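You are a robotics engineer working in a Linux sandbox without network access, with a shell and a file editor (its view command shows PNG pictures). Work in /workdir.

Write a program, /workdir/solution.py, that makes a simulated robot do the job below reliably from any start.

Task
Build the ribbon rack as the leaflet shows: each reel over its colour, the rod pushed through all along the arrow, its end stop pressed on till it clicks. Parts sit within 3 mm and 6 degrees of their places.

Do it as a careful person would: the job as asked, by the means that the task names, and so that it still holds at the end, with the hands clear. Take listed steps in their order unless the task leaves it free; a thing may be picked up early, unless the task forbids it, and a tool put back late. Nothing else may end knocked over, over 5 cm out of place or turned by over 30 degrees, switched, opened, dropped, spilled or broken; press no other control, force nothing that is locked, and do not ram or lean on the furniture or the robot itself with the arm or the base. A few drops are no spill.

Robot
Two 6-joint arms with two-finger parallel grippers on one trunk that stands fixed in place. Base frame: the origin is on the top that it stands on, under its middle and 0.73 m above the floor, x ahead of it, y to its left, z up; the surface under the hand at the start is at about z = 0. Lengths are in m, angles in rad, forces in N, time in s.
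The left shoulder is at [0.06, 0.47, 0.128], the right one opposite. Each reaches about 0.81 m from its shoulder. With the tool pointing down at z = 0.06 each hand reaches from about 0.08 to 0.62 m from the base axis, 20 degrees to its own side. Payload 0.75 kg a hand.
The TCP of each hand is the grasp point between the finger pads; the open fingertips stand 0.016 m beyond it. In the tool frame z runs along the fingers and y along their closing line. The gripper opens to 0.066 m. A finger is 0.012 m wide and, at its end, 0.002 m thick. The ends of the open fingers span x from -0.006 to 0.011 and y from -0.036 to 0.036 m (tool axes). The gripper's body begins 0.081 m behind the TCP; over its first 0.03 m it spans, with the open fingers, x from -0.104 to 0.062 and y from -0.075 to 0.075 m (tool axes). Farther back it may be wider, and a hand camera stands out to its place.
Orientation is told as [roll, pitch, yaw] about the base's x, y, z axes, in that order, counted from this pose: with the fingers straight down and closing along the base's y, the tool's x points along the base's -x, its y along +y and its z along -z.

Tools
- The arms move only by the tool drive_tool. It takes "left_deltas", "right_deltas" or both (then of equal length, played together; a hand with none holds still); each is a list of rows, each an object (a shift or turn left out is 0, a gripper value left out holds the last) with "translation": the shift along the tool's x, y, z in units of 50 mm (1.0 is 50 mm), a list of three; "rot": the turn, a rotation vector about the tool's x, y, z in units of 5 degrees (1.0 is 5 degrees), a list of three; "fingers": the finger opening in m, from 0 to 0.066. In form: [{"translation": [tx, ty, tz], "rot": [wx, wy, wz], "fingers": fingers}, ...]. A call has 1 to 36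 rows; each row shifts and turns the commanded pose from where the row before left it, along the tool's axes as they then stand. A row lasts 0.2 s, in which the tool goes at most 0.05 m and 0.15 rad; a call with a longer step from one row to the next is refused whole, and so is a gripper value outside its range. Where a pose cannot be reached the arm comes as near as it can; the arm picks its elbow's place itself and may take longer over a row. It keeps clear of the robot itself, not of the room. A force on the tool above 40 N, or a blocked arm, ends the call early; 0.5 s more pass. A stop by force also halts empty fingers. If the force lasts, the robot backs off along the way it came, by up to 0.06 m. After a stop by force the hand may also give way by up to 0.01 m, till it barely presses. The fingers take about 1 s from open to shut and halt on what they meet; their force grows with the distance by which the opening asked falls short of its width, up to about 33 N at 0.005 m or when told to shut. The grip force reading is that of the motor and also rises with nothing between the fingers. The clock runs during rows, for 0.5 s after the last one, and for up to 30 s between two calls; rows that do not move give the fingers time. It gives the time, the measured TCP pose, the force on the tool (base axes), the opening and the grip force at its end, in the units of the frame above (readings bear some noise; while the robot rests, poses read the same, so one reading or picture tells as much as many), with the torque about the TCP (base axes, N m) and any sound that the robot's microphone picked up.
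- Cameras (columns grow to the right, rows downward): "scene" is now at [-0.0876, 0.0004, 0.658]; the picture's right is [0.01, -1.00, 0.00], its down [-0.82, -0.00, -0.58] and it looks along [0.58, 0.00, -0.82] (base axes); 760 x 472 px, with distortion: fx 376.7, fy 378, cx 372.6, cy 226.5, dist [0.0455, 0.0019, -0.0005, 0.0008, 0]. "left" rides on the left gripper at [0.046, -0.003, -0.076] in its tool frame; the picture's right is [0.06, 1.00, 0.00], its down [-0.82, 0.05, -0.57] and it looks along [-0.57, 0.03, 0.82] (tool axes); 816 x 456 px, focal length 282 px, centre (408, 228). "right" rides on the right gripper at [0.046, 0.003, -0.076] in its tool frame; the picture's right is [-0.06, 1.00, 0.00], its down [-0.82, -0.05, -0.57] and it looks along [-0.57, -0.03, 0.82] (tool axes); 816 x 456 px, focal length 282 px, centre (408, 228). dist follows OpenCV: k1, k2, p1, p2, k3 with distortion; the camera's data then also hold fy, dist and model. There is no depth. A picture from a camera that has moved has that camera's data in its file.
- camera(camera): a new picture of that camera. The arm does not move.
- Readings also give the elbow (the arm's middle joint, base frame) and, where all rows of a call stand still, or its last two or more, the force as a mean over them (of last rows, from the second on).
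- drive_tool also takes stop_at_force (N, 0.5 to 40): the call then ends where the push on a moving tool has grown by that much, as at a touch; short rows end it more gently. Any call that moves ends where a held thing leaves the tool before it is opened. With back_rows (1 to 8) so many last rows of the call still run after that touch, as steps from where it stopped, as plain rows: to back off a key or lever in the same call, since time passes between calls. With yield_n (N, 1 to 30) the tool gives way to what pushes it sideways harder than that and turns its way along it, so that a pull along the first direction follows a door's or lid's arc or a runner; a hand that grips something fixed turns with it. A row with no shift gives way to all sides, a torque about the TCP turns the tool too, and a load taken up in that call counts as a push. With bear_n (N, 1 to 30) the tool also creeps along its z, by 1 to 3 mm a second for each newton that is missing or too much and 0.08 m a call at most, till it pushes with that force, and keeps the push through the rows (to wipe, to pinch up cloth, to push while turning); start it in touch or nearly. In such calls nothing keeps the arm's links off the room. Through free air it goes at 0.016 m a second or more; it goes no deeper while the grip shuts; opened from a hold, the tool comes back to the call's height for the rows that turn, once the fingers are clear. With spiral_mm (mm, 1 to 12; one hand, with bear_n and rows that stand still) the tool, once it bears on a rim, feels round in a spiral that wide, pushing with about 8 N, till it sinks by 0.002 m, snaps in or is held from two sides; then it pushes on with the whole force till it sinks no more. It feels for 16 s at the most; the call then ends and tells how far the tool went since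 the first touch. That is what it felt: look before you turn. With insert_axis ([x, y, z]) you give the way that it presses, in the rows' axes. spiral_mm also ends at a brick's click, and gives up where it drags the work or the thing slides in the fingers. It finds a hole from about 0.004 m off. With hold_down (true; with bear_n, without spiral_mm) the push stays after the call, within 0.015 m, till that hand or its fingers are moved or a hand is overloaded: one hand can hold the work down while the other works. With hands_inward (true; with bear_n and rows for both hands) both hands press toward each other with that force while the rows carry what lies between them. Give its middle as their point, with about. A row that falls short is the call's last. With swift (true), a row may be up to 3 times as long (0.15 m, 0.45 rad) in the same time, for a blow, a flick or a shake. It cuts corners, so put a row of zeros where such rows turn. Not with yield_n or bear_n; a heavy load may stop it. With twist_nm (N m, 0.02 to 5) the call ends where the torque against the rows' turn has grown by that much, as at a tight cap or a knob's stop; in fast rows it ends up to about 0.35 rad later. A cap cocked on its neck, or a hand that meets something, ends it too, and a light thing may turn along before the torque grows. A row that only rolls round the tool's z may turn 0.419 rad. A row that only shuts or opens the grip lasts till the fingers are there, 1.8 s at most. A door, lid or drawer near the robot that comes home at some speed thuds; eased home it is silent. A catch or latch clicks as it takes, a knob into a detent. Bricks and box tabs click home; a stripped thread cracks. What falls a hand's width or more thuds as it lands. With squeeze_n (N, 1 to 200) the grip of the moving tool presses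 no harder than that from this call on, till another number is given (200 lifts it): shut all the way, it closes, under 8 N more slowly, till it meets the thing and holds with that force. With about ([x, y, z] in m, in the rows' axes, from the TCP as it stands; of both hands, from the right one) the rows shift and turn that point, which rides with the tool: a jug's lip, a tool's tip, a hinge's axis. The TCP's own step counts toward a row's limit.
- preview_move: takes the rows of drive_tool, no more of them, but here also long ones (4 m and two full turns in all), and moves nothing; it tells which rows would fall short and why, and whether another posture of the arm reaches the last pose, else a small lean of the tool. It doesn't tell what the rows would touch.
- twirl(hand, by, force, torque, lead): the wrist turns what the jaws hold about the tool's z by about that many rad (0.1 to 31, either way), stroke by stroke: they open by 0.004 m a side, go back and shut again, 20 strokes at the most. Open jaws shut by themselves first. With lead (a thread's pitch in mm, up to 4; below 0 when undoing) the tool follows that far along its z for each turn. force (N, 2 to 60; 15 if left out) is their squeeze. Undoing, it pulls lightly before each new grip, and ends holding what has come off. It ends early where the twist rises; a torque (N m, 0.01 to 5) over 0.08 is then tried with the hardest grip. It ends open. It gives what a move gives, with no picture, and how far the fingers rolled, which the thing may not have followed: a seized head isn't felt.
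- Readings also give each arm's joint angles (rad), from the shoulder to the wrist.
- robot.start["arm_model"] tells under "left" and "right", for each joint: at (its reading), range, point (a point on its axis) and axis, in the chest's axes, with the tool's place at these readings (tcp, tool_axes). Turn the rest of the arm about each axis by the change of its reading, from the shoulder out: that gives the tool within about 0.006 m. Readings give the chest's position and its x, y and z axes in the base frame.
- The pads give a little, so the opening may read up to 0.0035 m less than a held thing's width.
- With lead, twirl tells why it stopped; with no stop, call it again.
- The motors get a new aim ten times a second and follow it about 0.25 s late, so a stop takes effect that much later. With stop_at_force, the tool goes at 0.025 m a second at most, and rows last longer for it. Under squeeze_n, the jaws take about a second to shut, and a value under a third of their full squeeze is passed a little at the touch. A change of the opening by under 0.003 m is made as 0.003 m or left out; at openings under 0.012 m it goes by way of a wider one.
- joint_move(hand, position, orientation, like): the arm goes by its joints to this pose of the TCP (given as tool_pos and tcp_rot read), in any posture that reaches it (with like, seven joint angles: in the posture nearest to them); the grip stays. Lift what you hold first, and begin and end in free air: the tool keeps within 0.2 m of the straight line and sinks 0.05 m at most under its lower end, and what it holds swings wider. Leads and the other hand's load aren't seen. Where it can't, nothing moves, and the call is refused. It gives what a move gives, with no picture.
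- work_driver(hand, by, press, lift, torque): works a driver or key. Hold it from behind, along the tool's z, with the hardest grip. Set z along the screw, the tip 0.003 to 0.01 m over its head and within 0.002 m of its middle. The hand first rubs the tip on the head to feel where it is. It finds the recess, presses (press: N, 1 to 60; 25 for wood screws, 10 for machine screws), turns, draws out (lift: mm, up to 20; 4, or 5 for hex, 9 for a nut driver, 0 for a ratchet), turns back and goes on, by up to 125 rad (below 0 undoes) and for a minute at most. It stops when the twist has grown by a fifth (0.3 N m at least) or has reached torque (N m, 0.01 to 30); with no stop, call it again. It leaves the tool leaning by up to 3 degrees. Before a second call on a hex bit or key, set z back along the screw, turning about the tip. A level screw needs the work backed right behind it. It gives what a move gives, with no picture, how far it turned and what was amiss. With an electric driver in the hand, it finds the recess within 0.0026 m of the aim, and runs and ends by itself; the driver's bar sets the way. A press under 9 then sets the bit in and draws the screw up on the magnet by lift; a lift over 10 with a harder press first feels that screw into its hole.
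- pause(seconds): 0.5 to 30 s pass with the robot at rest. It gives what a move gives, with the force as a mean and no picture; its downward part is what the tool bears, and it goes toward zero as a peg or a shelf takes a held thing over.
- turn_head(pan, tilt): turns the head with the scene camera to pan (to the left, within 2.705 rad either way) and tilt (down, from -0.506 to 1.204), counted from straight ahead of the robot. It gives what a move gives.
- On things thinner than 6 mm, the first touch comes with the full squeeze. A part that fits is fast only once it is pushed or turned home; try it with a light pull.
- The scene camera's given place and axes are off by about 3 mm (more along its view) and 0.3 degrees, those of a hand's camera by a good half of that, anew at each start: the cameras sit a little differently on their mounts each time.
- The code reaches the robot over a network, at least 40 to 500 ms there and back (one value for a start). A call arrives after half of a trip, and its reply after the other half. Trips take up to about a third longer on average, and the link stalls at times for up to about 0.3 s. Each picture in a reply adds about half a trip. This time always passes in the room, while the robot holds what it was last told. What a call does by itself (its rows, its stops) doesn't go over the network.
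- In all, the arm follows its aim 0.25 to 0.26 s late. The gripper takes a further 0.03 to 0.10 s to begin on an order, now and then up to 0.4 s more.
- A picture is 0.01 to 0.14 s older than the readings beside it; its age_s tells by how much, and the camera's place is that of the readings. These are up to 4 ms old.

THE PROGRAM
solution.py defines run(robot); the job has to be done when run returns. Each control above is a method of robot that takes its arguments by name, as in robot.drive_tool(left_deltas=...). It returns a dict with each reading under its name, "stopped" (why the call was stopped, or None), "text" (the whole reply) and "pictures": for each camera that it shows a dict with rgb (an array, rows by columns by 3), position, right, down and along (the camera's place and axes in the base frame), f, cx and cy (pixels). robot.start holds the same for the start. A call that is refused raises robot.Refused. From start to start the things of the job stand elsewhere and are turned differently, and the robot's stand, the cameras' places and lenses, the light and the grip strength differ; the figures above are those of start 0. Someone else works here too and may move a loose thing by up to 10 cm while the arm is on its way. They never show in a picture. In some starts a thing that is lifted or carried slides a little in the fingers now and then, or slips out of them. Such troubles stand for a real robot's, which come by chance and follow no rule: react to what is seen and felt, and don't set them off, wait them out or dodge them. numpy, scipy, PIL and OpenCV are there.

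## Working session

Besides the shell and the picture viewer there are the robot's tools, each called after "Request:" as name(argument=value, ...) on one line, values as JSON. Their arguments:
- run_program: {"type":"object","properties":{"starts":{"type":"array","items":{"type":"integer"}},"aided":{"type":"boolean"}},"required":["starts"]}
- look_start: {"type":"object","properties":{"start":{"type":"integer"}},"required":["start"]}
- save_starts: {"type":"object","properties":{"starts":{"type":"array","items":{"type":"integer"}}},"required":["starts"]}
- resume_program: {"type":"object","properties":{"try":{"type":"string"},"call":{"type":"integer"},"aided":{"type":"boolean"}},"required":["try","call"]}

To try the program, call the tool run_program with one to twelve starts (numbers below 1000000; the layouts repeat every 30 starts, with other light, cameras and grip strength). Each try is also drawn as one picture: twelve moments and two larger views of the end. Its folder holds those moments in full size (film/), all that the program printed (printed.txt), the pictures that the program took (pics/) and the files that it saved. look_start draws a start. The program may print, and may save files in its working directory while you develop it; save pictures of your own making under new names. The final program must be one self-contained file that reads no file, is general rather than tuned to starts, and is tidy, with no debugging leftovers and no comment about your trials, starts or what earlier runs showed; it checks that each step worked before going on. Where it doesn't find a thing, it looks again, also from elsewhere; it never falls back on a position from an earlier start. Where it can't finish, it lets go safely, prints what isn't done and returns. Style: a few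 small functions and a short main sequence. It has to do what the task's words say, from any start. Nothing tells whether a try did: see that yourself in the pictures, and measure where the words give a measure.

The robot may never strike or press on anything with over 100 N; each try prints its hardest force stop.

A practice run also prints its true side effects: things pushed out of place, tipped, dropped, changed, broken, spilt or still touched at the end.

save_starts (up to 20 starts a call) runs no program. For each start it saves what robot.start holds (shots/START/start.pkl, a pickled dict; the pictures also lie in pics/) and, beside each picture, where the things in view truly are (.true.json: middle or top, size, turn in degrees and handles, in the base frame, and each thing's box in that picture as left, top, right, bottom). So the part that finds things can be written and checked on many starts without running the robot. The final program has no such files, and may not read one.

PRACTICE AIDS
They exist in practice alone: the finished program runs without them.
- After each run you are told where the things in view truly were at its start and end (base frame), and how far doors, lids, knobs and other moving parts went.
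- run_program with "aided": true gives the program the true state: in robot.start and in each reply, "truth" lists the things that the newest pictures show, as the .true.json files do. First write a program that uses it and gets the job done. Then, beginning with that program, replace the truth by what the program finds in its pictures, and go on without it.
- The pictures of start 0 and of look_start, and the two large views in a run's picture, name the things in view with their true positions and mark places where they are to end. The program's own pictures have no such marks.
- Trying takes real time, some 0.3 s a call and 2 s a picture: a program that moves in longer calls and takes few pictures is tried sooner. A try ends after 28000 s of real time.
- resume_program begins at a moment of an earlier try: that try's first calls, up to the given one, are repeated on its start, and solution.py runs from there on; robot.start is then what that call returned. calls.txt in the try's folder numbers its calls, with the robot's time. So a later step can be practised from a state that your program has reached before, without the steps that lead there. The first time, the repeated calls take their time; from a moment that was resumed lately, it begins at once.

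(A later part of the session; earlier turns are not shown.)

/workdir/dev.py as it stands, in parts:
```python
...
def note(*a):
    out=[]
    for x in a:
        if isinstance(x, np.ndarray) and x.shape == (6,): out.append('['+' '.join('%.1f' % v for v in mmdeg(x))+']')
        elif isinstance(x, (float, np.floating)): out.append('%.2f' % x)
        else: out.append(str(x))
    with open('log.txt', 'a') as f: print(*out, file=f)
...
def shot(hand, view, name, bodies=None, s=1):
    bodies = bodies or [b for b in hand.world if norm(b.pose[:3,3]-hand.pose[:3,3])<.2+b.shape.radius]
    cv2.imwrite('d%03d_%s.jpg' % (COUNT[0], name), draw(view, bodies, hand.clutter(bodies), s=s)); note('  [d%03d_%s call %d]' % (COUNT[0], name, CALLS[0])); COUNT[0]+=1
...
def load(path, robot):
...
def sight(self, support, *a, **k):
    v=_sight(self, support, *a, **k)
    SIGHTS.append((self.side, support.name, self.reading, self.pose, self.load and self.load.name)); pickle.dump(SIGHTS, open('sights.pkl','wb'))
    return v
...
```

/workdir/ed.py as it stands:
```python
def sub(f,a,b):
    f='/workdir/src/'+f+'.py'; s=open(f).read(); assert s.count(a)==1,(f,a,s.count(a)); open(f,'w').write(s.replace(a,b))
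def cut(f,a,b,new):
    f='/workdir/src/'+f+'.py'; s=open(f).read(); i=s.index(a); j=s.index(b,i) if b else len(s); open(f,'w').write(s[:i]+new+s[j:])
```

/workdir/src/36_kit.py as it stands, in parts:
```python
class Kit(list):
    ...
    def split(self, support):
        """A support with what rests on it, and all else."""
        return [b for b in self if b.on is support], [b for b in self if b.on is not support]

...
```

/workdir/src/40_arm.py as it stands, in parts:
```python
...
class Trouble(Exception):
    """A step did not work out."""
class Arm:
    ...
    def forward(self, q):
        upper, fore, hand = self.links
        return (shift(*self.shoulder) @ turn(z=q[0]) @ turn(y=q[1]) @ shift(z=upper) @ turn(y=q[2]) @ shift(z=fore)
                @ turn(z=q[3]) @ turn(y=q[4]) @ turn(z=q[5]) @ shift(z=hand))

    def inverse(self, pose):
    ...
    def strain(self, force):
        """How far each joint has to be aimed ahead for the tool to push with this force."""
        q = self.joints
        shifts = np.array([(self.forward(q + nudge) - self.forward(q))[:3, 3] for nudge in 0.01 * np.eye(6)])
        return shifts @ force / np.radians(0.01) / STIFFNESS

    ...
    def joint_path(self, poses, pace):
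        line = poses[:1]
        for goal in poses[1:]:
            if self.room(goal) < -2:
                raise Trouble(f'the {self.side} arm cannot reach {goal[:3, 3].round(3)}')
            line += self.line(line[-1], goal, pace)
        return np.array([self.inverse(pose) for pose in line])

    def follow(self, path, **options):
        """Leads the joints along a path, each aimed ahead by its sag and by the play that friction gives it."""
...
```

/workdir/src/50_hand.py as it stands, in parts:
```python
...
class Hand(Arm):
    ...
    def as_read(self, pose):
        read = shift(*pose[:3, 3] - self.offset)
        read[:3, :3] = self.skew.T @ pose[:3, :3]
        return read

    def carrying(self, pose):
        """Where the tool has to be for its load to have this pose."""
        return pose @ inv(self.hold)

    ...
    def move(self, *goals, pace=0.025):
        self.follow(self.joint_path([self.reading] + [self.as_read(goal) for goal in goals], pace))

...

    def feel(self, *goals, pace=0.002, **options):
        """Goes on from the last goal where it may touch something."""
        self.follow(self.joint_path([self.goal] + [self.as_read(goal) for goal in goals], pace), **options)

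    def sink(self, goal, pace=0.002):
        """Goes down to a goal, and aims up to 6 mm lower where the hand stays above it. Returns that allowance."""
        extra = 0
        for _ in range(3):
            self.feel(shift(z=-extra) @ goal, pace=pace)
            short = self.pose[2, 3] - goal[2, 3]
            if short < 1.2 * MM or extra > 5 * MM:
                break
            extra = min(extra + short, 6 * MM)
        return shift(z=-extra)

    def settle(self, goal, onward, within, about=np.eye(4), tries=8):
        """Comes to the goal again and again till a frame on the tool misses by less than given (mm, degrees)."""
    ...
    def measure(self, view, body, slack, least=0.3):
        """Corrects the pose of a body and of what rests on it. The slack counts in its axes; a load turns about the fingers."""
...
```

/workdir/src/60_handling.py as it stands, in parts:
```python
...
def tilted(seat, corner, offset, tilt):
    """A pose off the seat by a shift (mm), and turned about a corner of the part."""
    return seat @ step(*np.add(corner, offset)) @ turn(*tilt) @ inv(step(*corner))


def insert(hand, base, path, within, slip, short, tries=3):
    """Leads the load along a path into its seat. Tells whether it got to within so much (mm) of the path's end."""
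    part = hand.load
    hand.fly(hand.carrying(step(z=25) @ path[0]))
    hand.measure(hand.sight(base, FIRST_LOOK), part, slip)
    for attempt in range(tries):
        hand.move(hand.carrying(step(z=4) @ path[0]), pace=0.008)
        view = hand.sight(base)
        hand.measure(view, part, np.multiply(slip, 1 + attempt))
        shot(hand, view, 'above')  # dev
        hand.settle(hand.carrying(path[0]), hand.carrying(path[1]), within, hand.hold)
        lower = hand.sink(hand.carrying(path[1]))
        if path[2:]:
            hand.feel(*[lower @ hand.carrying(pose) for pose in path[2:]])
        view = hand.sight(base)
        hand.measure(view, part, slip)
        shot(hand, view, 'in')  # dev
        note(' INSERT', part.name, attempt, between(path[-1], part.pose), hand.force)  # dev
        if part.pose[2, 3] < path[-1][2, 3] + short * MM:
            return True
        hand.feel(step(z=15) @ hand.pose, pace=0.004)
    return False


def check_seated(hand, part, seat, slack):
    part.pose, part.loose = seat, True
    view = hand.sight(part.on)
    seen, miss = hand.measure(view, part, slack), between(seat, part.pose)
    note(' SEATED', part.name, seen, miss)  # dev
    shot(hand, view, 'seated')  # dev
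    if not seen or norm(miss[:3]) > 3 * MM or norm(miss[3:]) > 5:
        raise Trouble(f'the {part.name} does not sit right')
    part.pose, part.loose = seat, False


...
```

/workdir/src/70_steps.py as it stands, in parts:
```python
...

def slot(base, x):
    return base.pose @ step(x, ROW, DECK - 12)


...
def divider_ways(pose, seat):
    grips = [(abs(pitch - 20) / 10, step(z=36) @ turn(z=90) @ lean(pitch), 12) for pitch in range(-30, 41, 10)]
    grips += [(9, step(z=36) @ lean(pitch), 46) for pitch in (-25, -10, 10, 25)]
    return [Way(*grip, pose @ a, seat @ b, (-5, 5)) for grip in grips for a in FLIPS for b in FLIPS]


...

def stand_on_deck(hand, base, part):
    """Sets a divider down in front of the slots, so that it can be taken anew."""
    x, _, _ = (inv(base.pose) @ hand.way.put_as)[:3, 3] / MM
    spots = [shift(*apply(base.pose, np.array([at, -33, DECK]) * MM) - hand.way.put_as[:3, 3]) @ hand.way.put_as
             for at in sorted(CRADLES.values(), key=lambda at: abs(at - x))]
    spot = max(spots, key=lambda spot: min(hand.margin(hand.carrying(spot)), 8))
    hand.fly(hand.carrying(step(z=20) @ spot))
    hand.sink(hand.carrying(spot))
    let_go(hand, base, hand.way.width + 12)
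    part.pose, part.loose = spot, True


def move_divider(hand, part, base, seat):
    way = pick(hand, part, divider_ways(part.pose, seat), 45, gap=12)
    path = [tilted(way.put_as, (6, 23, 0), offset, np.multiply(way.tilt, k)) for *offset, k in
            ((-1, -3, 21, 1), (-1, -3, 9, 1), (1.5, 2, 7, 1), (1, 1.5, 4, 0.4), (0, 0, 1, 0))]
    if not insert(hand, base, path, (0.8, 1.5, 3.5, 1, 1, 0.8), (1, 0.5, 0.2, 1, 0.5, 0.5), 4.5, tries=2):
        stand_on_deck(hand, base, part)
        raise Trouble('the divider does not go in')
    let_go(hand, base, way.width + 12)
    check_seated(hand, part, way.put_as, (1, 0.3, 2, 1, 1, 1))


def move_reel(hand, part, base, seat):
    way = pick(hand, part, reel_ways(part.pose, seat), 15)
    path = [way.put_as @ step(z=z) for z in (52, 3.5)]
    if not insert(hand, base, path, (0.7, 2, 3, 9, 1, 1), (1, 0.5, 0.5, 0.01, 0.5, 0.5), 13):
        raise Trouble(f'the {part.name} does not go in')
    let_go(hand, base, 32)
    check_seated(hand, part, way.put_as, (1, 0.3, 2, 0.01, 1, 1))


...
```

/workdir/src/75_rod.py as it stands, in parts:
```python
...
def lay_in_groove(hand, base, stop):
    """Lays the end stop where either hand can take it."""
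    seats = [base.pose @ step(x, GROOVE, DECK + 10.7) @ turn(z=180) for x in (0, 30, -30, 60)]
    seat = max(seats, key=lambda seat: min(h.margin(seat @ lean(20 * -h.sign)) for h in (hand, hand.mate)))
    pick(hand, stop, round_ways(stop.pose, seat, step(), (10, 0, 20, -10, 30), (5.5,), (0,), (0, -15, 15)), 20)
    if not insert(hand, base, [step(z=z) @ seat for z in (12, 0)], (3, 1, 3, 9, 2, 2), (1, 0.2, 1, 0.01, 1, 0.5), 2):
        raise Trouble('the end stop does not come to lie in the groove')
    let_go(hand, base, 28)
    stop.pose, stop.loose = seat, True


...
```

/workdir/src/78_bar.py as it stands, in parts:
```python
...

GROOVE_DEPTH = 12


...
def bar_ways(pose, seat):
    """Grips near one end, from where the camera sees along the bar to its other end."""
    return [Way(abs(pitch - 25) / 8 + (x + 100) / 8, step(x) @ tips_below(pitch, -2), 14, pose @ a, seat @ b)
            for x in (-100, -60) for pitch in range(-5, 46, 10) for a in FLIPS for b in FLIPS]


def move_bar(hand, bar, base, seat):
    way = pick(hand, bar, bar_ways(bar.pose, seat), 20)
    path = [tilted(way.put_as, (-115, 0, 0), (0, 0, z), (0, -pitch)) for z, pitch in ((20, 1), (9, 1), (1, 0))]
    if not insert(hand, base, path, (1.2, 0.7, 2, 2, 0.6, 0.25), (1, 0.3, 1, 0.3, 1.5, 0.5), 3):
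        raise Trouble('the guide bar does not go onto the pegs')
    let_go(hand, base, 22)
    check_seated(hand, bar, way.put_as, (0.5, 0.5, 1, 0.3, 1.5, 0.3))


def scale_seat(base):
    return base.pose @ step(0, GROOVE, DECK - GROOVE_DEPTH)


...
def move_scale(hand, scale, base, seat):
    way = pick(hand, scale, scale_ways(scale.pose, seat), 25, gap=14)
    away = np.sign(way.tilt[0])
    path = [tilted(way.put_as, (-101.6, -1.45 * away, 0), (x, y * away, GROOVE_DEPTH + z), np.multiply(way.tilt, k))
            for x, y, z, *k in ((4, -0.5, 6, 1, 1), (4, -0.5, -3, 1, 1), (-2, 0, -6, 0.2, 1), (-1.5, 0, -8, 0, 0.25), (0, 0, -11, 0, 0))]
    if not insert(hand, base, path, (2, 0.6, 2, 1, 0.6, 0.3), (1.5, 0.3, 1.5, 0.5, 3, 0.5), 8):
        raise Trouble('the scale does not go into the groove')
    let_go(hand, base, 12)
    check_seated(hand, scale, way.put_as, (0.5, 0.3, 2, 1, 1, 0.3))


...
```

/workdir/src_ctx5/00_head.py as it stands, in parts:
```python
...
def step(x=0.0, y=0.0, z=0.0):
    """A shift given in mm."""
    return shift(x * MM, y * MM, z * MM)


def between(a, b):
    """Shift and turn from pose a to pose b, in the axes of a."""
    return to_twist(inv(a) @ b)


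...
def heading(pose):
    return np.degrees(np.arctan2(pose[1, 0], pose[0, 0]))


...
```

```bash
cd /workdir && for r in runs/046_start*; do echo $r; grep "INSERT divider\|TROUBLE divider" $r/log.txt | cut -c1-140; done
```

```text
runs/046_start64
 INSERT divider 0 [0.3 -0.1 0.8 -0.2 0.0 0.5] [  6.9 -15.3  -2.8]
 INSERT divider 0 [-1.5 4.7 8.5 1.2 0.5 -0.1] [-4.8 -3.3 19.2]
 INSERT divider 1 [0.1 2.9 1.0 0.2 0.5 -0.1] [4.4 2.3 4.3]
 INSERT divider 0 [0.1 1.9 2.6 0.2 -0.3 0.2] [  7.2 -14.   -2.1]
 INSERT divider 0 [0.5 0.4 1.9 -0.2 0.0 -0.1] [3.  1.3 3.5]
 INSERT divider 0 [0.3 -1.2 3.5 0.2 -0.1 0.1] [  4.3 -11.9   1.1]
 INSERT divider 0 [0.3 0.0 -0.0 -0.2 -0.2 -0.1] [0.4 0.5 4.9]
 INSERT divider 0 [0.1 4.1 3.0 0.4 -0.4 0.6] [  8.6 -14.9  -1.3]
 INSERT divider 0 [-1.9 3.3 15.1 1.5 0.3 -0.1] [-4.2 -7.1 19.1]
 INSERT divider 1 [0.4 5.9 7.6 1.5 0.3 -0.4] [ 0.4 -1.3 10.8]
TROUBLE divider 4 the divider does not go in
 INSERT divider 0 [-0.1 0.3 -0.1 -0.1 0.1 -0.3] [4.3 7.  9.1]
 INSERT divider 0 [-5.0 1.3 9.0 0.1 0.6 -0.3] [-9.  11.   6.7]
 INSERT divider 1 [-2.6 -0.1 1.8 -0.4 0.3 -0.2] [-8.2  9.3  1.4]
 INSERT divider 0 [-0.4 0.3 3.2 0.2 0.0 -0.1] [-9.  12.2 -0.2]
runs/046_start65
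 INSERT divider 0 [-0.3 2.5 4.5 -0.2 0.1 0.1] [  9.6 -16.   -3.2]
 INSERT divider 0 [-0.2 1.0 1.0 -0.7 0.4 -0.4] [ -4.  -10.3   1.6]
 INSERT divider 0 [0.4 1.6 5.5 -0.1 -0.1 0.1] [  6.2 -14.7  -3.1]
 INSERT divider 1 [0.3 1.6 1.0 -0.1 0.1 -0.0] [  7.8 -16.8  -2.6]
 INSERT divider 0 [-0.2 2.0 3.3 -0.0 -0.3 0.1] [  7.9 -16.2  -3.6]
 INSERT divider 0 [-1.1 -0.7 10.0 -0.1 -0.2 -0.1] [-15.9  21.   11.4]
 INSERT divider 1 [-0.9 -0.7 9.9 -0.3 0.1 -0.1] [-15.2  19.9   9.4]
TROUBLE divider 4 the divider does not go in
 INSERT divider 0 [0.2 1.0 0.7 0.0 0.1 0.1] [  9.9 -13.8  -3.2]
 INSERT divider 0 [0.0 0.7 3.0 0.2 -0.2 0.0] [ 11.6 -15.1  -1.2]
 INSERT divider 0 [0.1 1.1 -0.9 0.1 -0.3 0.0] [ 11.9 -13.1  -1.8]
runs/046_start66
 INSERT divider 0 [0.6 -2.0 4.1 0.1 0.4 0.2] [ 2.6 -9.6  0.4]
 INSERT divider 0 [-0.6 5.7 6.4 0.6 0.5 -0.1] [ -5.4 -10.2  16.5]
 INSERT divider 1 [-0.5 3.8 5.3 -0.1 0.4 -0.4] [-3.6 -7.2  7.7]
TROUBLE divider 1 the divider does not go in
 INSERT divider 0 [-0.6 6.5 7.2 0.7 0.7 -0.1] [-5.3 -9.2 15.3]
 INSERT divider 1 [-1.3 15.3 12.5 1.7 1.3 -0.8] [ -2.2 -10.7  20.6]
TROUBLE divider 1 the divider does not go in
 INSERT divider 0 [-0.1 0.6 5.3 -0.2 -0.1 -0.4] [-5.4 -9.5  7.1]
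 INSERT divider 1 [0.6 4.5 7.9 0.6 -0.0 -0.2] [-5.6 -8.4  9.9]
TROUBLE divider 1 the divider does not go in
 INSERT divider 0 [-2.1 0.3 10.2 0.2 0.1 0.1] [ -8.9 -10.5  13.9]
 INSERT divider 1 [-0.4 -1.2 9.4 -0.2 -0.3 0.1] [-10.5 -13.3  15.4]
TROUBLE divider 1 the divider does not go in
runs/046_start69
 INSERT divider 0 [0.1 0.9 1.7 0.2 0.6 0.3] [  3.8 -11.4   0.3]
 INSERT divider 0 [-0.4 2.8 1.1 0.7 -0.1 0.2] [ -9.8 -13.2  10.7]
 INSERT divider 0 [0.2 1.1 7.6 0.5 0.8 0.2] [ 1.6 -7.5  1.6]
 INSERT divider 1 [0.2 1.1 8.3 0.6 0.3 0.2] [ 2.2 -7.1  0.8]
TROUBLE divider 2 the divider does not go in
 INSERT divider 0 [-0.2 1.3 2.6 0.1 0.2 -0.0] [ -8.2 -10.8   1. ]
 INSERT divider 0 [0.1 0.9 3.5 0.0 0.7 0.0] [  2.8 -10.1  -1.7]
 INSERT divider 0 [-0.1 1.1 -0.7 0.0 0.4 0.0] [ -5.9 -11.    1.8]
 INSERT divider 0 [0.9 6.6 5.7 1.0 -0.3 0.1] [  4.8 -13.6   0.8]
 INSERT divider 1 [0.5 1.9 3.2 0.5 0.0 0.2] [  5.  -14.   -0.9]
 INSERT divider 0 [-0.6 3.2 3.1 0.3 -0.3 0.2] [ 10.3 -16.1  -2.1]
 INSERT divider 0 [-1.3 0.7 12.6 -0.5 -0.3 -0.4] [-16.1  19.4  13. ]
 INSERT divider 1 [-0.9 2.2 3.1 0.0 -0.2 -0.4] [-10.3  14.7   1.8]
runs/046_start72
 INSERT divider 0 [-0.1 1.3 1.1 -0.4 -0.1 0.3] [  6.4 -15.8  -3. ]
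 INSERT divider 0 [0.2 -0.2 -0.5 -0.1 -0.0 -0.1] [-9.8 -8.8  1.7]
 INSERT divider 0 [-0.1 0.8 2.4 0.2 0.4 0.3] [  6.9 -13.9  -2.4]
 INSERT divider 0 [-0.3 0.6 1.0 0.1 -0.5 0.1] [ 1.2 -0.3  3.3]
 INSERT divider 0 [-0.1 0.5 2.0 0.2 0.3 0.2] [  8.4 -12.8  -2.4]
 INSERT divider 0 [0.3 0.6 -0.6 0.0 -0.2 -0.3] [ 0.6 -1.2  2.2]
 INSERT divider 0 [-0.0 0.5 1.5 0.3 0.4 -0.0] [  6.4 -14.1  -2.6]
 INSERT divider 0 [-0.3 0.8 2.5 -0.4 -0.2 -0.0] [-2.9 -6.9  1.7]
 INSERT divider 0 [1.4 -6.8 10.2 0.8 -0.1 -0.5] [-6.5 -1.3 12.5]
 INSERT divider 1 [1.4 5.8 14.3 1.1 -0.7 -0.2] [ 1.5 -7.6 11.3]
TROUBLE divider 5 the divider does not go in
 INSERT divider 0 [-0.1 1.1 -0.4 0.1 -0.1 0.2] [  5.1 -15.4  -2.9]
 INSERT divider 0 [-1.2 0.0 -0.9 0.2 0.5 0.4] [-10.   14.2   5.9]
runs/046_start74
 INSERT divider 0 [0.2 0.4 1.3 -0.1 -0.3 -0.2] [-8.2 11.7  1.5]
 INSERT divider 0 [-0.2 -1.8 5.1 -0.3 -0.1 -0.1] [-5.6 -6.3  8.3]
 INSERT divider 1 [-0.3 -2.6 8.2 -0.6 -0.3 -0.2] [ -8.3 -10.9  23.5]
TROUBLE divider 1 the divider does not go in
 INSERT divider 0 [-0.0 -0.3 0.8 -0.1 0.2 0.1] [-6.3 -5.7 -1.3]
 INSERT divider 0 [0.1 0.8 1.5 -0.3 -0.8 -0.1] [-7.8 15.   0.4]
 INSERT divider 0 [0.1 0.3 0.2 -0.3 0.2 0.1] [-5.9 -7.3  1.9]
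 INSERT divider 0 [-0.1 0.3 1.8 -0.7 -0.7 -0.0] [-7.1 12.7 -0.6]
 INSERT divider 0 [-0.4 0.6 -0.3 0.2 0.1 0.1] [-2.2 -1.5  1. ]
 INSERT divider 0 [0.0 -0.3 1.9 -0.4 -0.9 0.0] [-6.6 12.3  0.5]
 INSERT divider 0 [-0.5 0.6 1.0 -0.3 -0.0 0.1] [0.2 0.2 3.4]
 INSERT divider 0 [-1.2 0.5 9.7 -0.4 -0.1 -0.1] [-8.3 16.2  9.9]
 INSERT divider 1 [0.1 0.8 1.9 -0.1 -0.7 -0.3] [-7.  13.4  0.3]
 INSERT divider 0 [0.8 -0.3 1.0 -0.4 -0.2 0.2] [  6.4 -15.6  -2. ]
runs/046_start75
 INSERT divider 0 [0.1 0.4 1.4 -1.1 0.3 -0.2] [  7.3 -14.3  -2.8]
 INSERT divider 0 [0.1 0.2 -0.3 -0.2 0.5 0.1] [2.3 2.3 3.1]
 INSERT divider 0 [0.3 0.2 1.1 -0.6 0.1 -0.3] [  6.5 -13.1  -1. ]
 INSERT divider 0 [0.1 0.4 -0.0 -0.0 0.7 -0.0] [3.6 1.6 5. ]
 INSERT divider 0 [-0.1 -0.3 -0.4 0.2 -0.4 -0.1] [  8.8 -14.   -0.5]
 INSERT divider 0 [-0.1 0.3 -0.1 -0.2 0.7 0.4] [2.3 2.4 4.2]
 INSERT divider 0 [-0.3 -1.9 -0.4 -0.2 -0.6 0.0] [-8.2 15.4  2.6]
 INSERT divider 0 [-0.1 -0.1 -1.0 -0.1 -0.7 0.1] [-7.8 12.6  0.6]
 INSERT divider 0 [0.4 0.1 2.3 -0.3 -0.2 -0.1] [ 6.6 -9.7 -1.6]
runs/046_start81
 INSERT divider 0 [-0.2 0.8 2.4 0.1 0.1 0.1] [  7.1 -14.3  -2.3]
 INSERT divider 0 [0.2 0.7 1.4 -0.2 0.5 -0.1] [3.3 3.5 4.8]
 INSERT divider 0 [-0.4 1.7 1.8 0.4 0.1 -0.1] [  7.1 -14.8  -2.9]
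 INSERT divider 0 [0.3 0.5 -0.5 -0.2 -0.1 -0.1] [2.  2.4 4.8]
 INSERT divider 0 [-0.3 0.7 3.9 0.0 0.1 -0.2] [  7.2 -14.9  -1.8]
 INSERT divider 0 [-0.1 0.8 0.2 0.1 0.4 -0.3] [-2.9 -6.8  1.2]
 INSERT divider 0 [-0.2 0.2 2.8 0.5 0.1 -0.3] [-7.1 16.6  1.3]
 INSERT divider 0 [0.6 0.3 2.9 -0.2 0.0 -0.2] [  6.1 -14.7  -2.2]
 INSERT divider 0 [-0.0 0.5 2.0 0.4 0.0 -0.2] [  8.4 -13.3  -2.4]
```

```bash
cd /workdir && grep -l spiral runs/*/calls.txt | head; grep -B14 "INSERT scale" runs/046_start64/log.txt | cut -c1-130 | tail -50; for r in runs/046_start*; do echo $r; grep "INSERT scale\|SEATED scale\|INSERT guide\|SEATED guide" $r/log.txt | cut -c1-140; done
```

```text
  hold 2.50 [2.3 0.0 3.8 0.0 -0.4 0.0]
  sight left base 0.63 328 [-3.8 1.2 -0.7 0.4 0.2 -0.1]
  measure left scale 0.59 27 [-0.1 -0.1 -0.2 -0.1 0.5 0.1]
  sight left base 0.58 328 [-0.4 -0.3 1.6 -0.6 -0.3 0.0]
  measure left scale 0.85 27 [-0.3 0.3 0.2 0.2 -0.5 -0.2]
  [d104_above call 845]
   settle 0 [-3.3 1.2 -5.0 -0.2 0.1 0.0]
   settle 1 [-3.1 -1.8 -5.9 -0.2 0.5 -0.3]
   settle 2 [-1.9 -0.3 -2.6 0.2 0.2 -0.1]
   settle 3 [-2.2 -0.4 -2.8 -0.4 0.2 -0.1]
   settle 4 [-0.7 -0.1 0.8 -0.2 -0.1 0.1]
  sight left base 0.57 391 [1.7 -0.5 0.3 0.5 0.4 0.7]
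  measure left scale 0.87 26 [-0.5 -0.0 0.0 -0.3 -0.2 -0.1]
  [d105_in call 855]
 INSERT scale 0 [6.7 2.6 13.8 0.5 -2.1 0.5] [-7.1 11.6 11.6]
  sight left base 0.65 375 [-1.4 0.7 -0.1 -0.8 -1.0 -0.1]
  measure left scale 0.96 28 [-0.3 -0.0 0.4 -0.3 -0.3 -0.4]
  [d106_above call 858]
   settle 0 [-3.0 -1.1 -3.3 -0.1 0.6 -0.1]
   settle 1 [2.4 -0.5 4.0 0.1 -0.6 0.1]
   settle 2 [1.1 0.2 1.6 0.1 -0.3 -0.3]
  sight left base 0.56 401 [1.4 -0.9 -0.0 0.6 0.5 0.1]
  measure left scale 0.87 27 [-0.5 -0.1 -0.2 -0.1 0.9 0.0]
  [d107_in call 866]
 INSERT scale 1 [6.0 2.1 11.9 0.7 -1.1 0.4] [-6.8 10.6 11.1]
  sight left base 0.57 392 [-1.4 0.6 -0.1 -0.7 -0.5 0.1]
  measure left scale 0.95 29 [0.7 0.0 1.2 -0.0 0.4 -0.4]
  [d108_above call 869]
   settle 0 [-0.8 2.1 0.9 0.1 -0.0 0.3]
   settle 1 [0.3 -0.6 -0.1 0.2 -0.0 -0.2]
  sight left base 0.58 284 [1.7 -0.4 -0.2 1.1 0.3 0.2]
  measure left scale 0.91 10 [0.0 0.0 0.0 0.0 0.0 0.0]
  [d109_in call 874]
 INSERT scale 2 [4.5 0.8 4.5 0.9 -0.8 0.2] [-6.4 11.7 -0.7]
runs/046_start64
 INSERT guide bar 0 [0.9 -0.4 -2.1 0.2 0.9 -0.1] [ 0.  -1.2  3. ]
 SEATED guide bar True [0.1 -0.1 -0.3 0.0 -0.1 -0.1]
 INSERT scale 0 [6.7 2.6 13.8 0.5 -2.1 0.5] [-7.1 11.6 11.6]
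 INSERT scale 1 [6.0 2.1 11.9 0.7 -1.1 0.4] [-6.8 10.6 11.1]
 INSERT scale 2 [4.5 0.8 4.5 0.9 -0.8 0.2] [-6.4 11.7 -0.7]
 SEATED scale True [-0.0 0.0 0.5 -0.3 -0.3 0.1]
runs/046_start65
 INSERT guide bar 0 [2.0 -0.5 0.6 -0.4 -0.2 -0.2] [ -6.9 -10.1   1.4]
 SEATED guide bar True [0.2 -0.4 0.0 0.0 0.1 0.0]
 INSERT scale 0 [1.6 0.8 -0.5 0.8 -0.3 0.1] [-10.2  10.9   1.5]
 SEATED scale True [-0.0 -0.0 0.3 0.1 -0.0 0.1]
runs/046_start66
runs/046_start69
 INSERT guide bar 0 [0.9 -0.5 2.5 -0.4 -0.1 -0.0] [ -8.3 -10.    2. ]
 SEATED guide bar True [0.3 -0.6 0.4 0.0 0.1 -0.2]
 INSERT scale 0 [4.3 1.0 11.6 1.1 -1.0 -0.4] [-10.2  11.9  10.8]
 INSERT scale 1 [0.7 0.7 3.0 0.3 -1.0 0.2] [-9.9 11.6 -0.9]
 SEATED scale True [-0.0 -0.1 -0.1 0.8 0.0 -0.2]
runs/046_start72
runs/046_start74
 INSERT guide bar 0 [5.9 -3.3 16.3 -1.0 -0.8 -0.0] [ -9.7 -11.1  26.6]
 INSERT guide bar 1 [0.7 0.8 1.7 -0.1 0.1 -0.0] [1.9 0.4 4.1]
 SEATED guide bar True [0.1 0.5 -0.6 -0.0 -0.2 0.0]
 INSERT scale 0 [-0.2 0.5 0.8 -1.1 0.9 -0.0] [ 9.1 14.  -1.7]
 SEATED scale True [-0.0 0.0 -0.3 -0.1 -0.1 -0.2]
runs/046_start75
 INSERT guide bar 0 [0.7 -0.6 -1.6 0.1 0.5 -0.2] [1.9 0.6 3.3]
 SEATED guide bar True [-0.3 0.2 -0.8 -0.0 -0.4 -0.1]
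 INSERT scale 0 [-0.2 0.4 -0.7 1.4 -0.3 -0.1] [-5.5  9.9 -1.3]
 SEATED scale True [0.1 0.0 0.7 -0.3 0.1 -0.1]
runs/046_start81
```

```bash
cd /workdir && cat > t37.py <<'E'
import glob,re,numpy as np
rows={}
for f in sorted(glob.glob('runs/046_start*/log.txt')):
    L=open(f).read().split('\n'); last=None
    for l in L:
        m=re.match(r'\s+settle (\d+) \[(.*)\]',l)
        if m: last=(int(m[1]),np.array(m[2].split(),float))
        m=re.match(r' INSERT (\w+ ?[a-z]*) (\d) \[(.*?)\]',l)
        if m:
            k=m[1].strip(); k='reel' if 'reel' in k else k
            rows.setdefault(k,[]).append(np.r_[last[0],last[1],np.array(m[3].split(),float),int(m[2])])
np.set_printoptions(precision=2,suppress=True,linewidth=170)
for k,r in rows.items():
    r=np.array(r); print(k,len(r),'settle n',np.bincount(r[:,0].astype(int)),'mean',r[:,1:7].mean(0),'sd',r[:,1:7].std(0),'retries',(r[:,-1]>0).sum())
print(np.array(rows['reel'])[:,7:13].mean(0),np.array(rows['reel'])[:,7:13].std(0))
E
python3 t37.py; grep -h "TROUBLE" runs/046_start*/log.txt | grep -v "divider does not go in"
```

```text
divider 88 settle n [32 34 20  2] mean [ 0.03 -0.19 -0.61 -0.04  0.    0.01] sd [0.48 0.61 1.12 0.18 0.16 0.15] retries 15
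reel 53 settle n [28 14  7  2  2] mean [ 0.01 -0.25 -1.02 -0.17  0.05 -0.01] sd [0.42 0.7  1.25 0.17 0.16 0.12] retries 0
end stop 5 settle n [3 2] mean [-0.6  -0.18 -1.06  0.06  0.04  0.02] sd [0.32 0.62 0.8  0.08 0.17 0.15] retries 0
guide bar 6 settle n [2 3 1] mean [-0.43 -0.17  0.47 -0.1   0.    0.07] sd [0.3  0.39 1.12 0.14 0.2  0.09] retries 1
scale 8 settle n [0 3 4 0 1] mean [-0.02 -0.05  0.44  0.06 -0.03 -0.01] sd [0.76 0.32 0.88 0.14 0.15 0.15] retries 3
[-0.01  0.29  0.26  0.06  0.06  0.08] [0.71 1.03 0.99 0.32 0.42 0.35]
TROUBLE pushing the rod home the rod is not where it was
TROUBLE pushing the rod home the rod was not gripped
TROUBLE pushing the rod home the rod was not gripped
TROUBLE pushing the rod home the rod was not gripped
TROUBLE end stop the end stop was not gripped
TROUBLE guide bar the right arm was stopped: stopped in row 11 (right hand): the held thing left the tool; the commanded pose is now the measured one
TROUBLE guide bar the right arm was stopped: stopped in row 16 (right hand): the arm was blocked (upper arm on something outside); the commanded pose is now the measured one
TROUBLE guide bar the right arm was stopped: stopped in row 16 (right hand): the arm was blocked (upper arm on something outside); the commanded pose is now the measured one
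TROUBLE guide bar the right arm was stopped: stopped in row 17 (right hand): the arm was blocked (upper arm on something outside); the commanded pose is now the measured one
TROUBLE guide bar the right arm was stopped: stopped in row 18 (right hand): the arm was blocked (upper arm on something outside); the commanded pose is now the measured one
```

```bash
cd /workdir && ls runs | wc -l; ls runs | tr '\n' ' '; head -c 1200 runs/046_start66/calls.txt; grep -l "bear_n" runs/*/calls.txt | head; grep -l "spiral" *.py | head
```

```text
74
003_start12 004_start0 005_start13 006_start25 007_start25 008_start25 009_start25 010_start25 011_start25 012_start25 013_start25 014_start25 015_start25 016_start25 017_start25 018_start25 019_start25 020_start0 021_start0 022_start0 023_start0 024_start0 025_start10 025_start19 025_start29 026_start19 027_start19 028_start19 029_start19 030_start19 031_start19 032_start19 033_start19 034_start19 035_start19 036_start19 037_start19 038_start19 039_start19 040_start19 041_start30 041_start31 041_start32 041_start33 041_start34 041_start35 041_start36 041_start37 041_start38 041_start39 042_start60 042_start61 042_start62 042_start63 043_start62 044_start62 045_start64 045_start65 045_start66 045_start69 045_start72 045_start74 045_start75 045_start81 046_start64 046_start65 046_start66 046_start69 046_start72 046_start74 046_start75 046_start81 047_start64 047_start66 1 2.1 s joint_move
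2 2.2 s camera
3 3.8 s joint_move
4 3.8 s camera
5 4.2 s camera
6 35.6 s drive_tool
7 35.8 s preview_move
8 35.8 s preview_move
9 36.8 s drive_tool
10 44.6 s drive_tool
11 50.6 s drive_tool
12 50.6 s camera
13 52.1 s drive_tool
14 52.1 s camera
15 53.4 s drive_tool
16 55.7 s drive_tool
17 58.3 s drive_tool
18 59.2 s drive_tool
19 60.6 s drive_tool
20 62.0 s drive_tool
21 69.8 s drive_tool
22 77.6 s drive_tool
23 79.5 s drive_tool
24 79.6 s camera
25 81.6 s drive_tool
26 81.7 s camera
27 84.4 s drive_tool
28 86.7 s drive_tool
29 89.3 s drive_tool
30 91.2 s drive_tool
31 92.0 s drive_tool
32 94.4 s drive_tool
33 94.4 s camera
34 95.7 s drive_tool
35 97.4 s drive_tool
36 98.4 s drive_tool
37 98.5 s camera
38 105.5 s drive_tool
39 106.8 s drive_tool
40 106.8 s preview_move
41 106.9 s preview_move
42 107.8 s drive_tool
43 114.2 s drive_tool
44 114.3 s camera
45 115.8 s drive_tool
46 115.9 s camera
47 117.2 s drive_tool
48 119.8 s drive_tool
49 122.4 s drive_tool
50 124.9 s drive_tool
51 125.7 s drive_tool
52 126.8 s drive_tool
53 128.4 s drive_tool
54 129.8 s drive_tool
55 132.1 s drive_tool
56 132.2 s camera
57 134.2 s drive_tool
58 134.3 s camera
59 137.0 s drive_to
```

```bash
cd /workdir && cp -r src src_ctx7 && cat > e.py <<'E'
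from ed import *
cut('50_hand', "    def feel(self", "    def sink(", '''    def feel(self, *goals, pace=0.002, force=(0, 0, 0)):
        """Goes on from the last goal where it may touch something; held up at a goal, it pushes with the force."""
        goals = [self.forward(self.inverse(self.as_read(goal)) + self.strain(force)) for goal in goals]
        self.follow(self.joint_path([self.goal] + goals, pace))

''')
cut('60_handling', "def insert(", "def check_seated", '''def insert(hand, base, start, path, within, slip, short, tries=3):
    """Leads the load from a start along poses, each with a push in its own axes, into its seat.

    Tells whether it got to less than so much (mm) short of the last pose.
    """
    part, end = hand.load, path[-1][0]
    hand.fly(hand.carrying(step(z=25) @ start))
    hand.measure(hand.sight(base, FIRST_LOOK), part, slip)
    for attempt in range(tries):
        hand.move(hand.carrying(step(z=4) @ start), pace=0.008)
        view = hand.sight(base)
        hand.measure(view, part, np.multiply(slip, 1 + attempt))
        shot(hand, view, 'above')  # dev
        hand.settle(hand.carrying(start), hand.carrying(path[0][0]), within, hand.hold)
        for pose, push in path:
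            hand.feel(hand.carrying(pose), force=end[:3, :3] @ push)
            note('   way', between(pose, part.pose), end[:3, :3].T @ hand.force)  # dev
        view = hand.sight(base)
        hand.measure(view, part, slip)
        shot(hand, view, 'in')  # dev
        note(' INSERT', part.name, attempt, between(end, part.pose), hand.force)  # dev
        if part.pose[2, 3] < end[2, 3] + short * MM:
            return True
        hand.feel(step(z=15) @ hand.pose, pace=0.004)
    return False


def corner_first(way, corner, stages):
    """A start and a path from stages, each a corner's shift (mm), the shares of the way's tilts, and a push (N).

    They count along x and y towards the walls that this corner meets.
    """
    toward = np.r_[np.sign(corner[:2]), 1]
    path = [(tilted(way.put_as, corner, toward * offset, np.multiply(way.tilt, shares)), toward * push)
            for offset, shares, push in stages]
    return path[0][0], path[1:]


''')
sub('70_steps', "seat @ b, (-5, 5))", "seat @ b, (-10, 6))")
cut('70_steps', "    path = [tilted(way.put_as, (6, 23, 0)", "        stand_on_deck(hand, base, part)", '''    start, path = corner_first(way, (6, 23, 0), DIVIDER_STAGES)
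    if not insert(hand, base, start, path, (0.8, 1.5, 2.5, 1, 1, 0.8), (1, 0.5, 0.2, 1, 0.5, 0.5), 4.5, tries=2):
''')
cut('70_steps', "    path = [way.put_as @ step(z=z)", "        raise Trouble(f'the {part.name} does not go in')", '''    start, path = way.put_as @ step(z=52), [(way.put_as @ step(z=3.5), (0, 0, 0))]
    if not insert(hand, base, start, path, (0.7, 2, 3, 9, 1, 1), (1, 0.5, 0.5, 0.01, 0.5, 0.5), 13):
''')
sub('70_steps', "def slot(base, x):", '''DIVIDER_STAGES = (((-1.5, -3, 21), (1, 1), (0, 0, 0)),
                  ((-1.5, -3, 10.5), (1, 1), (0, 0, -2)),
                  ((0.5, -3, 10), (1, 1), (3, 0, -1.5)),
                  ((0.3, 0.3, 9), (1, 0.5), (1, 1.5, -1.5)),
                  ((0.2, 0.3, 8), (0, 0), (0.5, 1.5, -1.5)),
                  ((0, 0, 1.5), (0, 0), (0, 0, -1)))


def slot(base, x):''')
sub('75_rod', "insert(hand, base, [step(z=z) @ seat for z in (12, 0)], ", "insert(hand, base, step(z=12) @ seat, [(seat, (0, 0, -1))], ")
cut('78_bar', "    path = [tilted(way.put_as, (-115, 0, 0)", "        raise Trouble('the guide bar", '''    start, *path = (tilted(way.put_as, (-115, 0, 0), (0, 0, z), (0, -pitch)) for z, pitch in ((20, 1), (9, 1), (1, 0)))
    if not insert(hand, base, start, [(pose, (0, 0, -1)) for pose in path], (1.2, 0.7, 2, 2, 0.6, 0.25), (1, 0.3, 1, 0.3, 1.5, 0.5), 3):
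''')
cut('78_bar', "    away = np.sign", "        raise Trouble('the scale", '''    start, path = corner_first(way, (-101.6, -1.45 * np.sign(way.tilt[0]), 0), SCALE_STAGES)
    if not insert(hand, base, start, path, (2, 0.7, 2, 1, 0.6, 0.3), (1.5, 0.3, 1.5, 0.5, 3, 0.5), 7):
''')
sub('78_bar', "GROOVE_DEPTH = 12\n", '''SCALE_STAGES = (((-4, -1.5, 20), (1, 1), (0, 0, 0)),
                ((-4, -1.5, 11.5), (1, 1), (0, 0, -2)),
                ((-4, 0.5, 10.5), (1, 1), (0, 2.5, -1.5)),
                ((0.7, 0, 8), (0.4, 1), (2.5, 0.5, -1)),
                ((0.7, 0, 6), (0, 0), (2, 0, -1)),
                ((0, 0, 1.5), (0, 0), (0, 0, -1)))
''')
sub('78_bar', "DECK - GROOVE_DEPTH", "DECK - 12")
sub('78_bar', "way.put_as, (0.5, 0.3, 2, 1, 1, 0.3))", "way.put_as, (2, 0.3, 4, 1, 2.5, 0.3))")
sub('78_bar', "for x in (-100, -60) for pitch", "for x in (-100, -60, -20, 20) for pitch")
E
python3 e.py; grep -n "ELBOW\|elbow" src/*.py | head; grep -n "elbow" runs/046_start81/log.txt | head -3; grep -n -A12 "SAVED guide bar after" runs/046_start81/log.txt | cut -c1-250
```

```text
src/40_arm.py:47:        elbow = np.arccos(np.clip((wrist @ wrist - upper ** 2 - fore ** 2) / (2 * upper * fore), -1, 1))
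src/40_arm.py:48:        lean = np.arctan2(np.hypot(x, y), z) - np.arctan2(fore * np.sin(elbow), upper + fore * np.cos(elbow))
src/40_arm.py:49:        q = np.degrees([np.arctan2(y, x), lean, elbow])
587:left_elbow: [0.0189, 0.48
605:left_elbow: [0.016, 0.482
623:left_elbow: [0.016, 0.4829, 0.43
575:SAVED guide bar after call 666 time 1355.60
576-PLAN guide bar [('right', 10, 0)]
577- WAY right 8.50 7.50 13.89 14 [99.0, -6.0, 142.0, -2.0, 39.0, 18.0] [53.0, 32.0, 87.0, 4.0, 57.0, -40.0]
578-   STOPPED 671 stopped in row 16 (right hand): the arm was blocked (upper arm on something outside); the commanded pose is now the measured one
579-time: 1368.9
580-left_tool_pos: [0.301, 0.4027, 0.266]
581-left_tcp_rot: [-0.021, 0.033, 0.049]
582-left_contact_force: [-4.9, 0.4, -3.3]
583-left_torque: [-0.09, -0.3, 0.02]
584-left_gripper_width: 0.0336
585-left_finger_force: 0.0
586-left_joint angles: [0.25, -0.335, 0.0, 1.791, 0.03, 1.714, 0.302]
587-left_elbow: [0.0189, 0.48
```

```bash
cd /workdir && sed -n 587,640p runs/046_start81/log.txt | cut -c1-200; grep -n "right_elbow\|right_joint" runs/046_start81/printed.txt | head; python3 - <<'E'
from dev import *
K,hands,_=pickle.load(open('runs/046_start81/guide_bar.state','rb'))
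print(K.sides, K.bar.pose[:3,3], heading(K.bar.pose), hands[1].shoulder, hands[1].links)
E
```

```text
left_elbow: [0.0189, 0.48
TROUBLE guide bar the right arm was stopped: stopped in row 16 (right hand): the arm was blocked (upper arm on something outside); the commanded pose is now the measured one
SAVED guide bar trouble4 after call 671 time 1368.90
   find base 1190 0.85 0.84 0.81 0.67
   find guide bar 96 0.84 0.80 0.74 0.85
   find scale holder 254 0.83 0.83 0.83 0.83
  [d081_scene call 680]
PLAN guide bar [('right', 10, 0)]
 WAY right 8.50 7.50 13.89 14 [99.0, -6.0, 142.0, -2.0, 39.0, 18.0] [53.0, 32.0, 87.0, 4.0, 57.0, -40.0]
   STOPPED 685 stopped in row 16 (right hand): the arm was blocked (upper arm on something outside); the commanded pose is now the measured one
time: 1404.4
left_tool_pos: [0.3002, 0.3999, 0.2555]
left_tcp_rot: [0.0, 0.016, 0.004]
left_contact_force: [-0.2, -1.7, 0.3]
left_torque: [0.01, 0.21, 0.04]
left_gripper_width: 0.0435
left_finger_force: 0.0
left_joint angles: [0.281, -0.346, 0.0, 1.834, 0.003, 1.669, 0.284]
left_elbow: [0.016, 0.482
TROUBLE guide bar the right arm was stopped: stopped in row 16 (right hand): the arm was blocked (upper arm on something outside); the commanded pose is now the measured one
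SAVED guide bar trouble3 after call 685 time 1404.40
   find base 1189 0.85 0.84 0.82 0.67
   find guide bar 96 0.84 0.82 0.74 0.85
   find scale holder 254 0.83 0.83 0.83 0.83
  [d082_scene call 694]
PLAN guide bar [('right', 10, 0)]
 WAY right 8.50 7.50 13.89 14 [99.0, -6.0, 142.0, -2.0, 40.0, 18.0] [53.0, 32.0, 87.0, 4.0, 57.0, -40.0]
   STOPPED 699 stopped in row 17 (right hand): the arm was blocked (upper arm on something outside); the commanded pose is now the measured one
time: 1439.0
left_tool_pos: [0.3, 0.4, 0.2559]
left_tcp_rot: [0.004, 0.014, 0.003]
left_contact_force: [0.3, -0.7, 0.8]
left_torque: [0.0, 0.16, 0.06]
left_gripper_width: 0.0536
left_finger_force: 0.2
left_joint angles: [0.283, -0.347, 0.0, 1.834, 0.002, 1.67, 0.284]
left_elbow: [0.016, 0.4829, 0.43
TROUBLE guide bar the right arm was stopped: stopped in row 17 (right hand): the arm was blocked (upper arm on something outside); the commanded pose is now the measured one
SAVED guide bar trouble2 after call 699 time 1439.00
   find base 1195 0.85 0.84 0.81 0.67
   find guide bar 96 0.84 0.82 0.74 0.85
   find scale holder 256 0.83 0.83 0.83 0.83
  [d083_scene call 708]
PLAN guide bar [('right', 10, 0)]
 WAY right 8.50 7.50 13.89 14 [99.0, -6.0, 142.0, -2.0, 39.0, 18.0] [53.0, 32.0, 87.0, 4.0, 57.0, -40.0]
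   STOPPED 713 stopped in row 18 (right hand): the arm was blocked (upper arm on something outside); the commanded pose is now the measured one
time: 1472.8
left_tool_pos: [0.3002, 0.3997, 0.2558]
left_tcp_rot: [0.0, 0.016, 0.002]
left_contact_force: [0.5, 0.6, 0.8]
left_torque: [-0.01, 0.17, 0.05]
left_gripper_width: 0.0636
left_finger_force: 0.1
left_joint angles: [0.281, -0.347, 0.0, 1.834, 0.003, 1.67, 0.283]
(np.float64(-0.648), np.float64(0.5399999999999999)) [ 0.041 -0.22  -0.   ] -97.16668025191785 [ 0.06  -0.47   0.128] [0.306 0.3   0.2  ]
```

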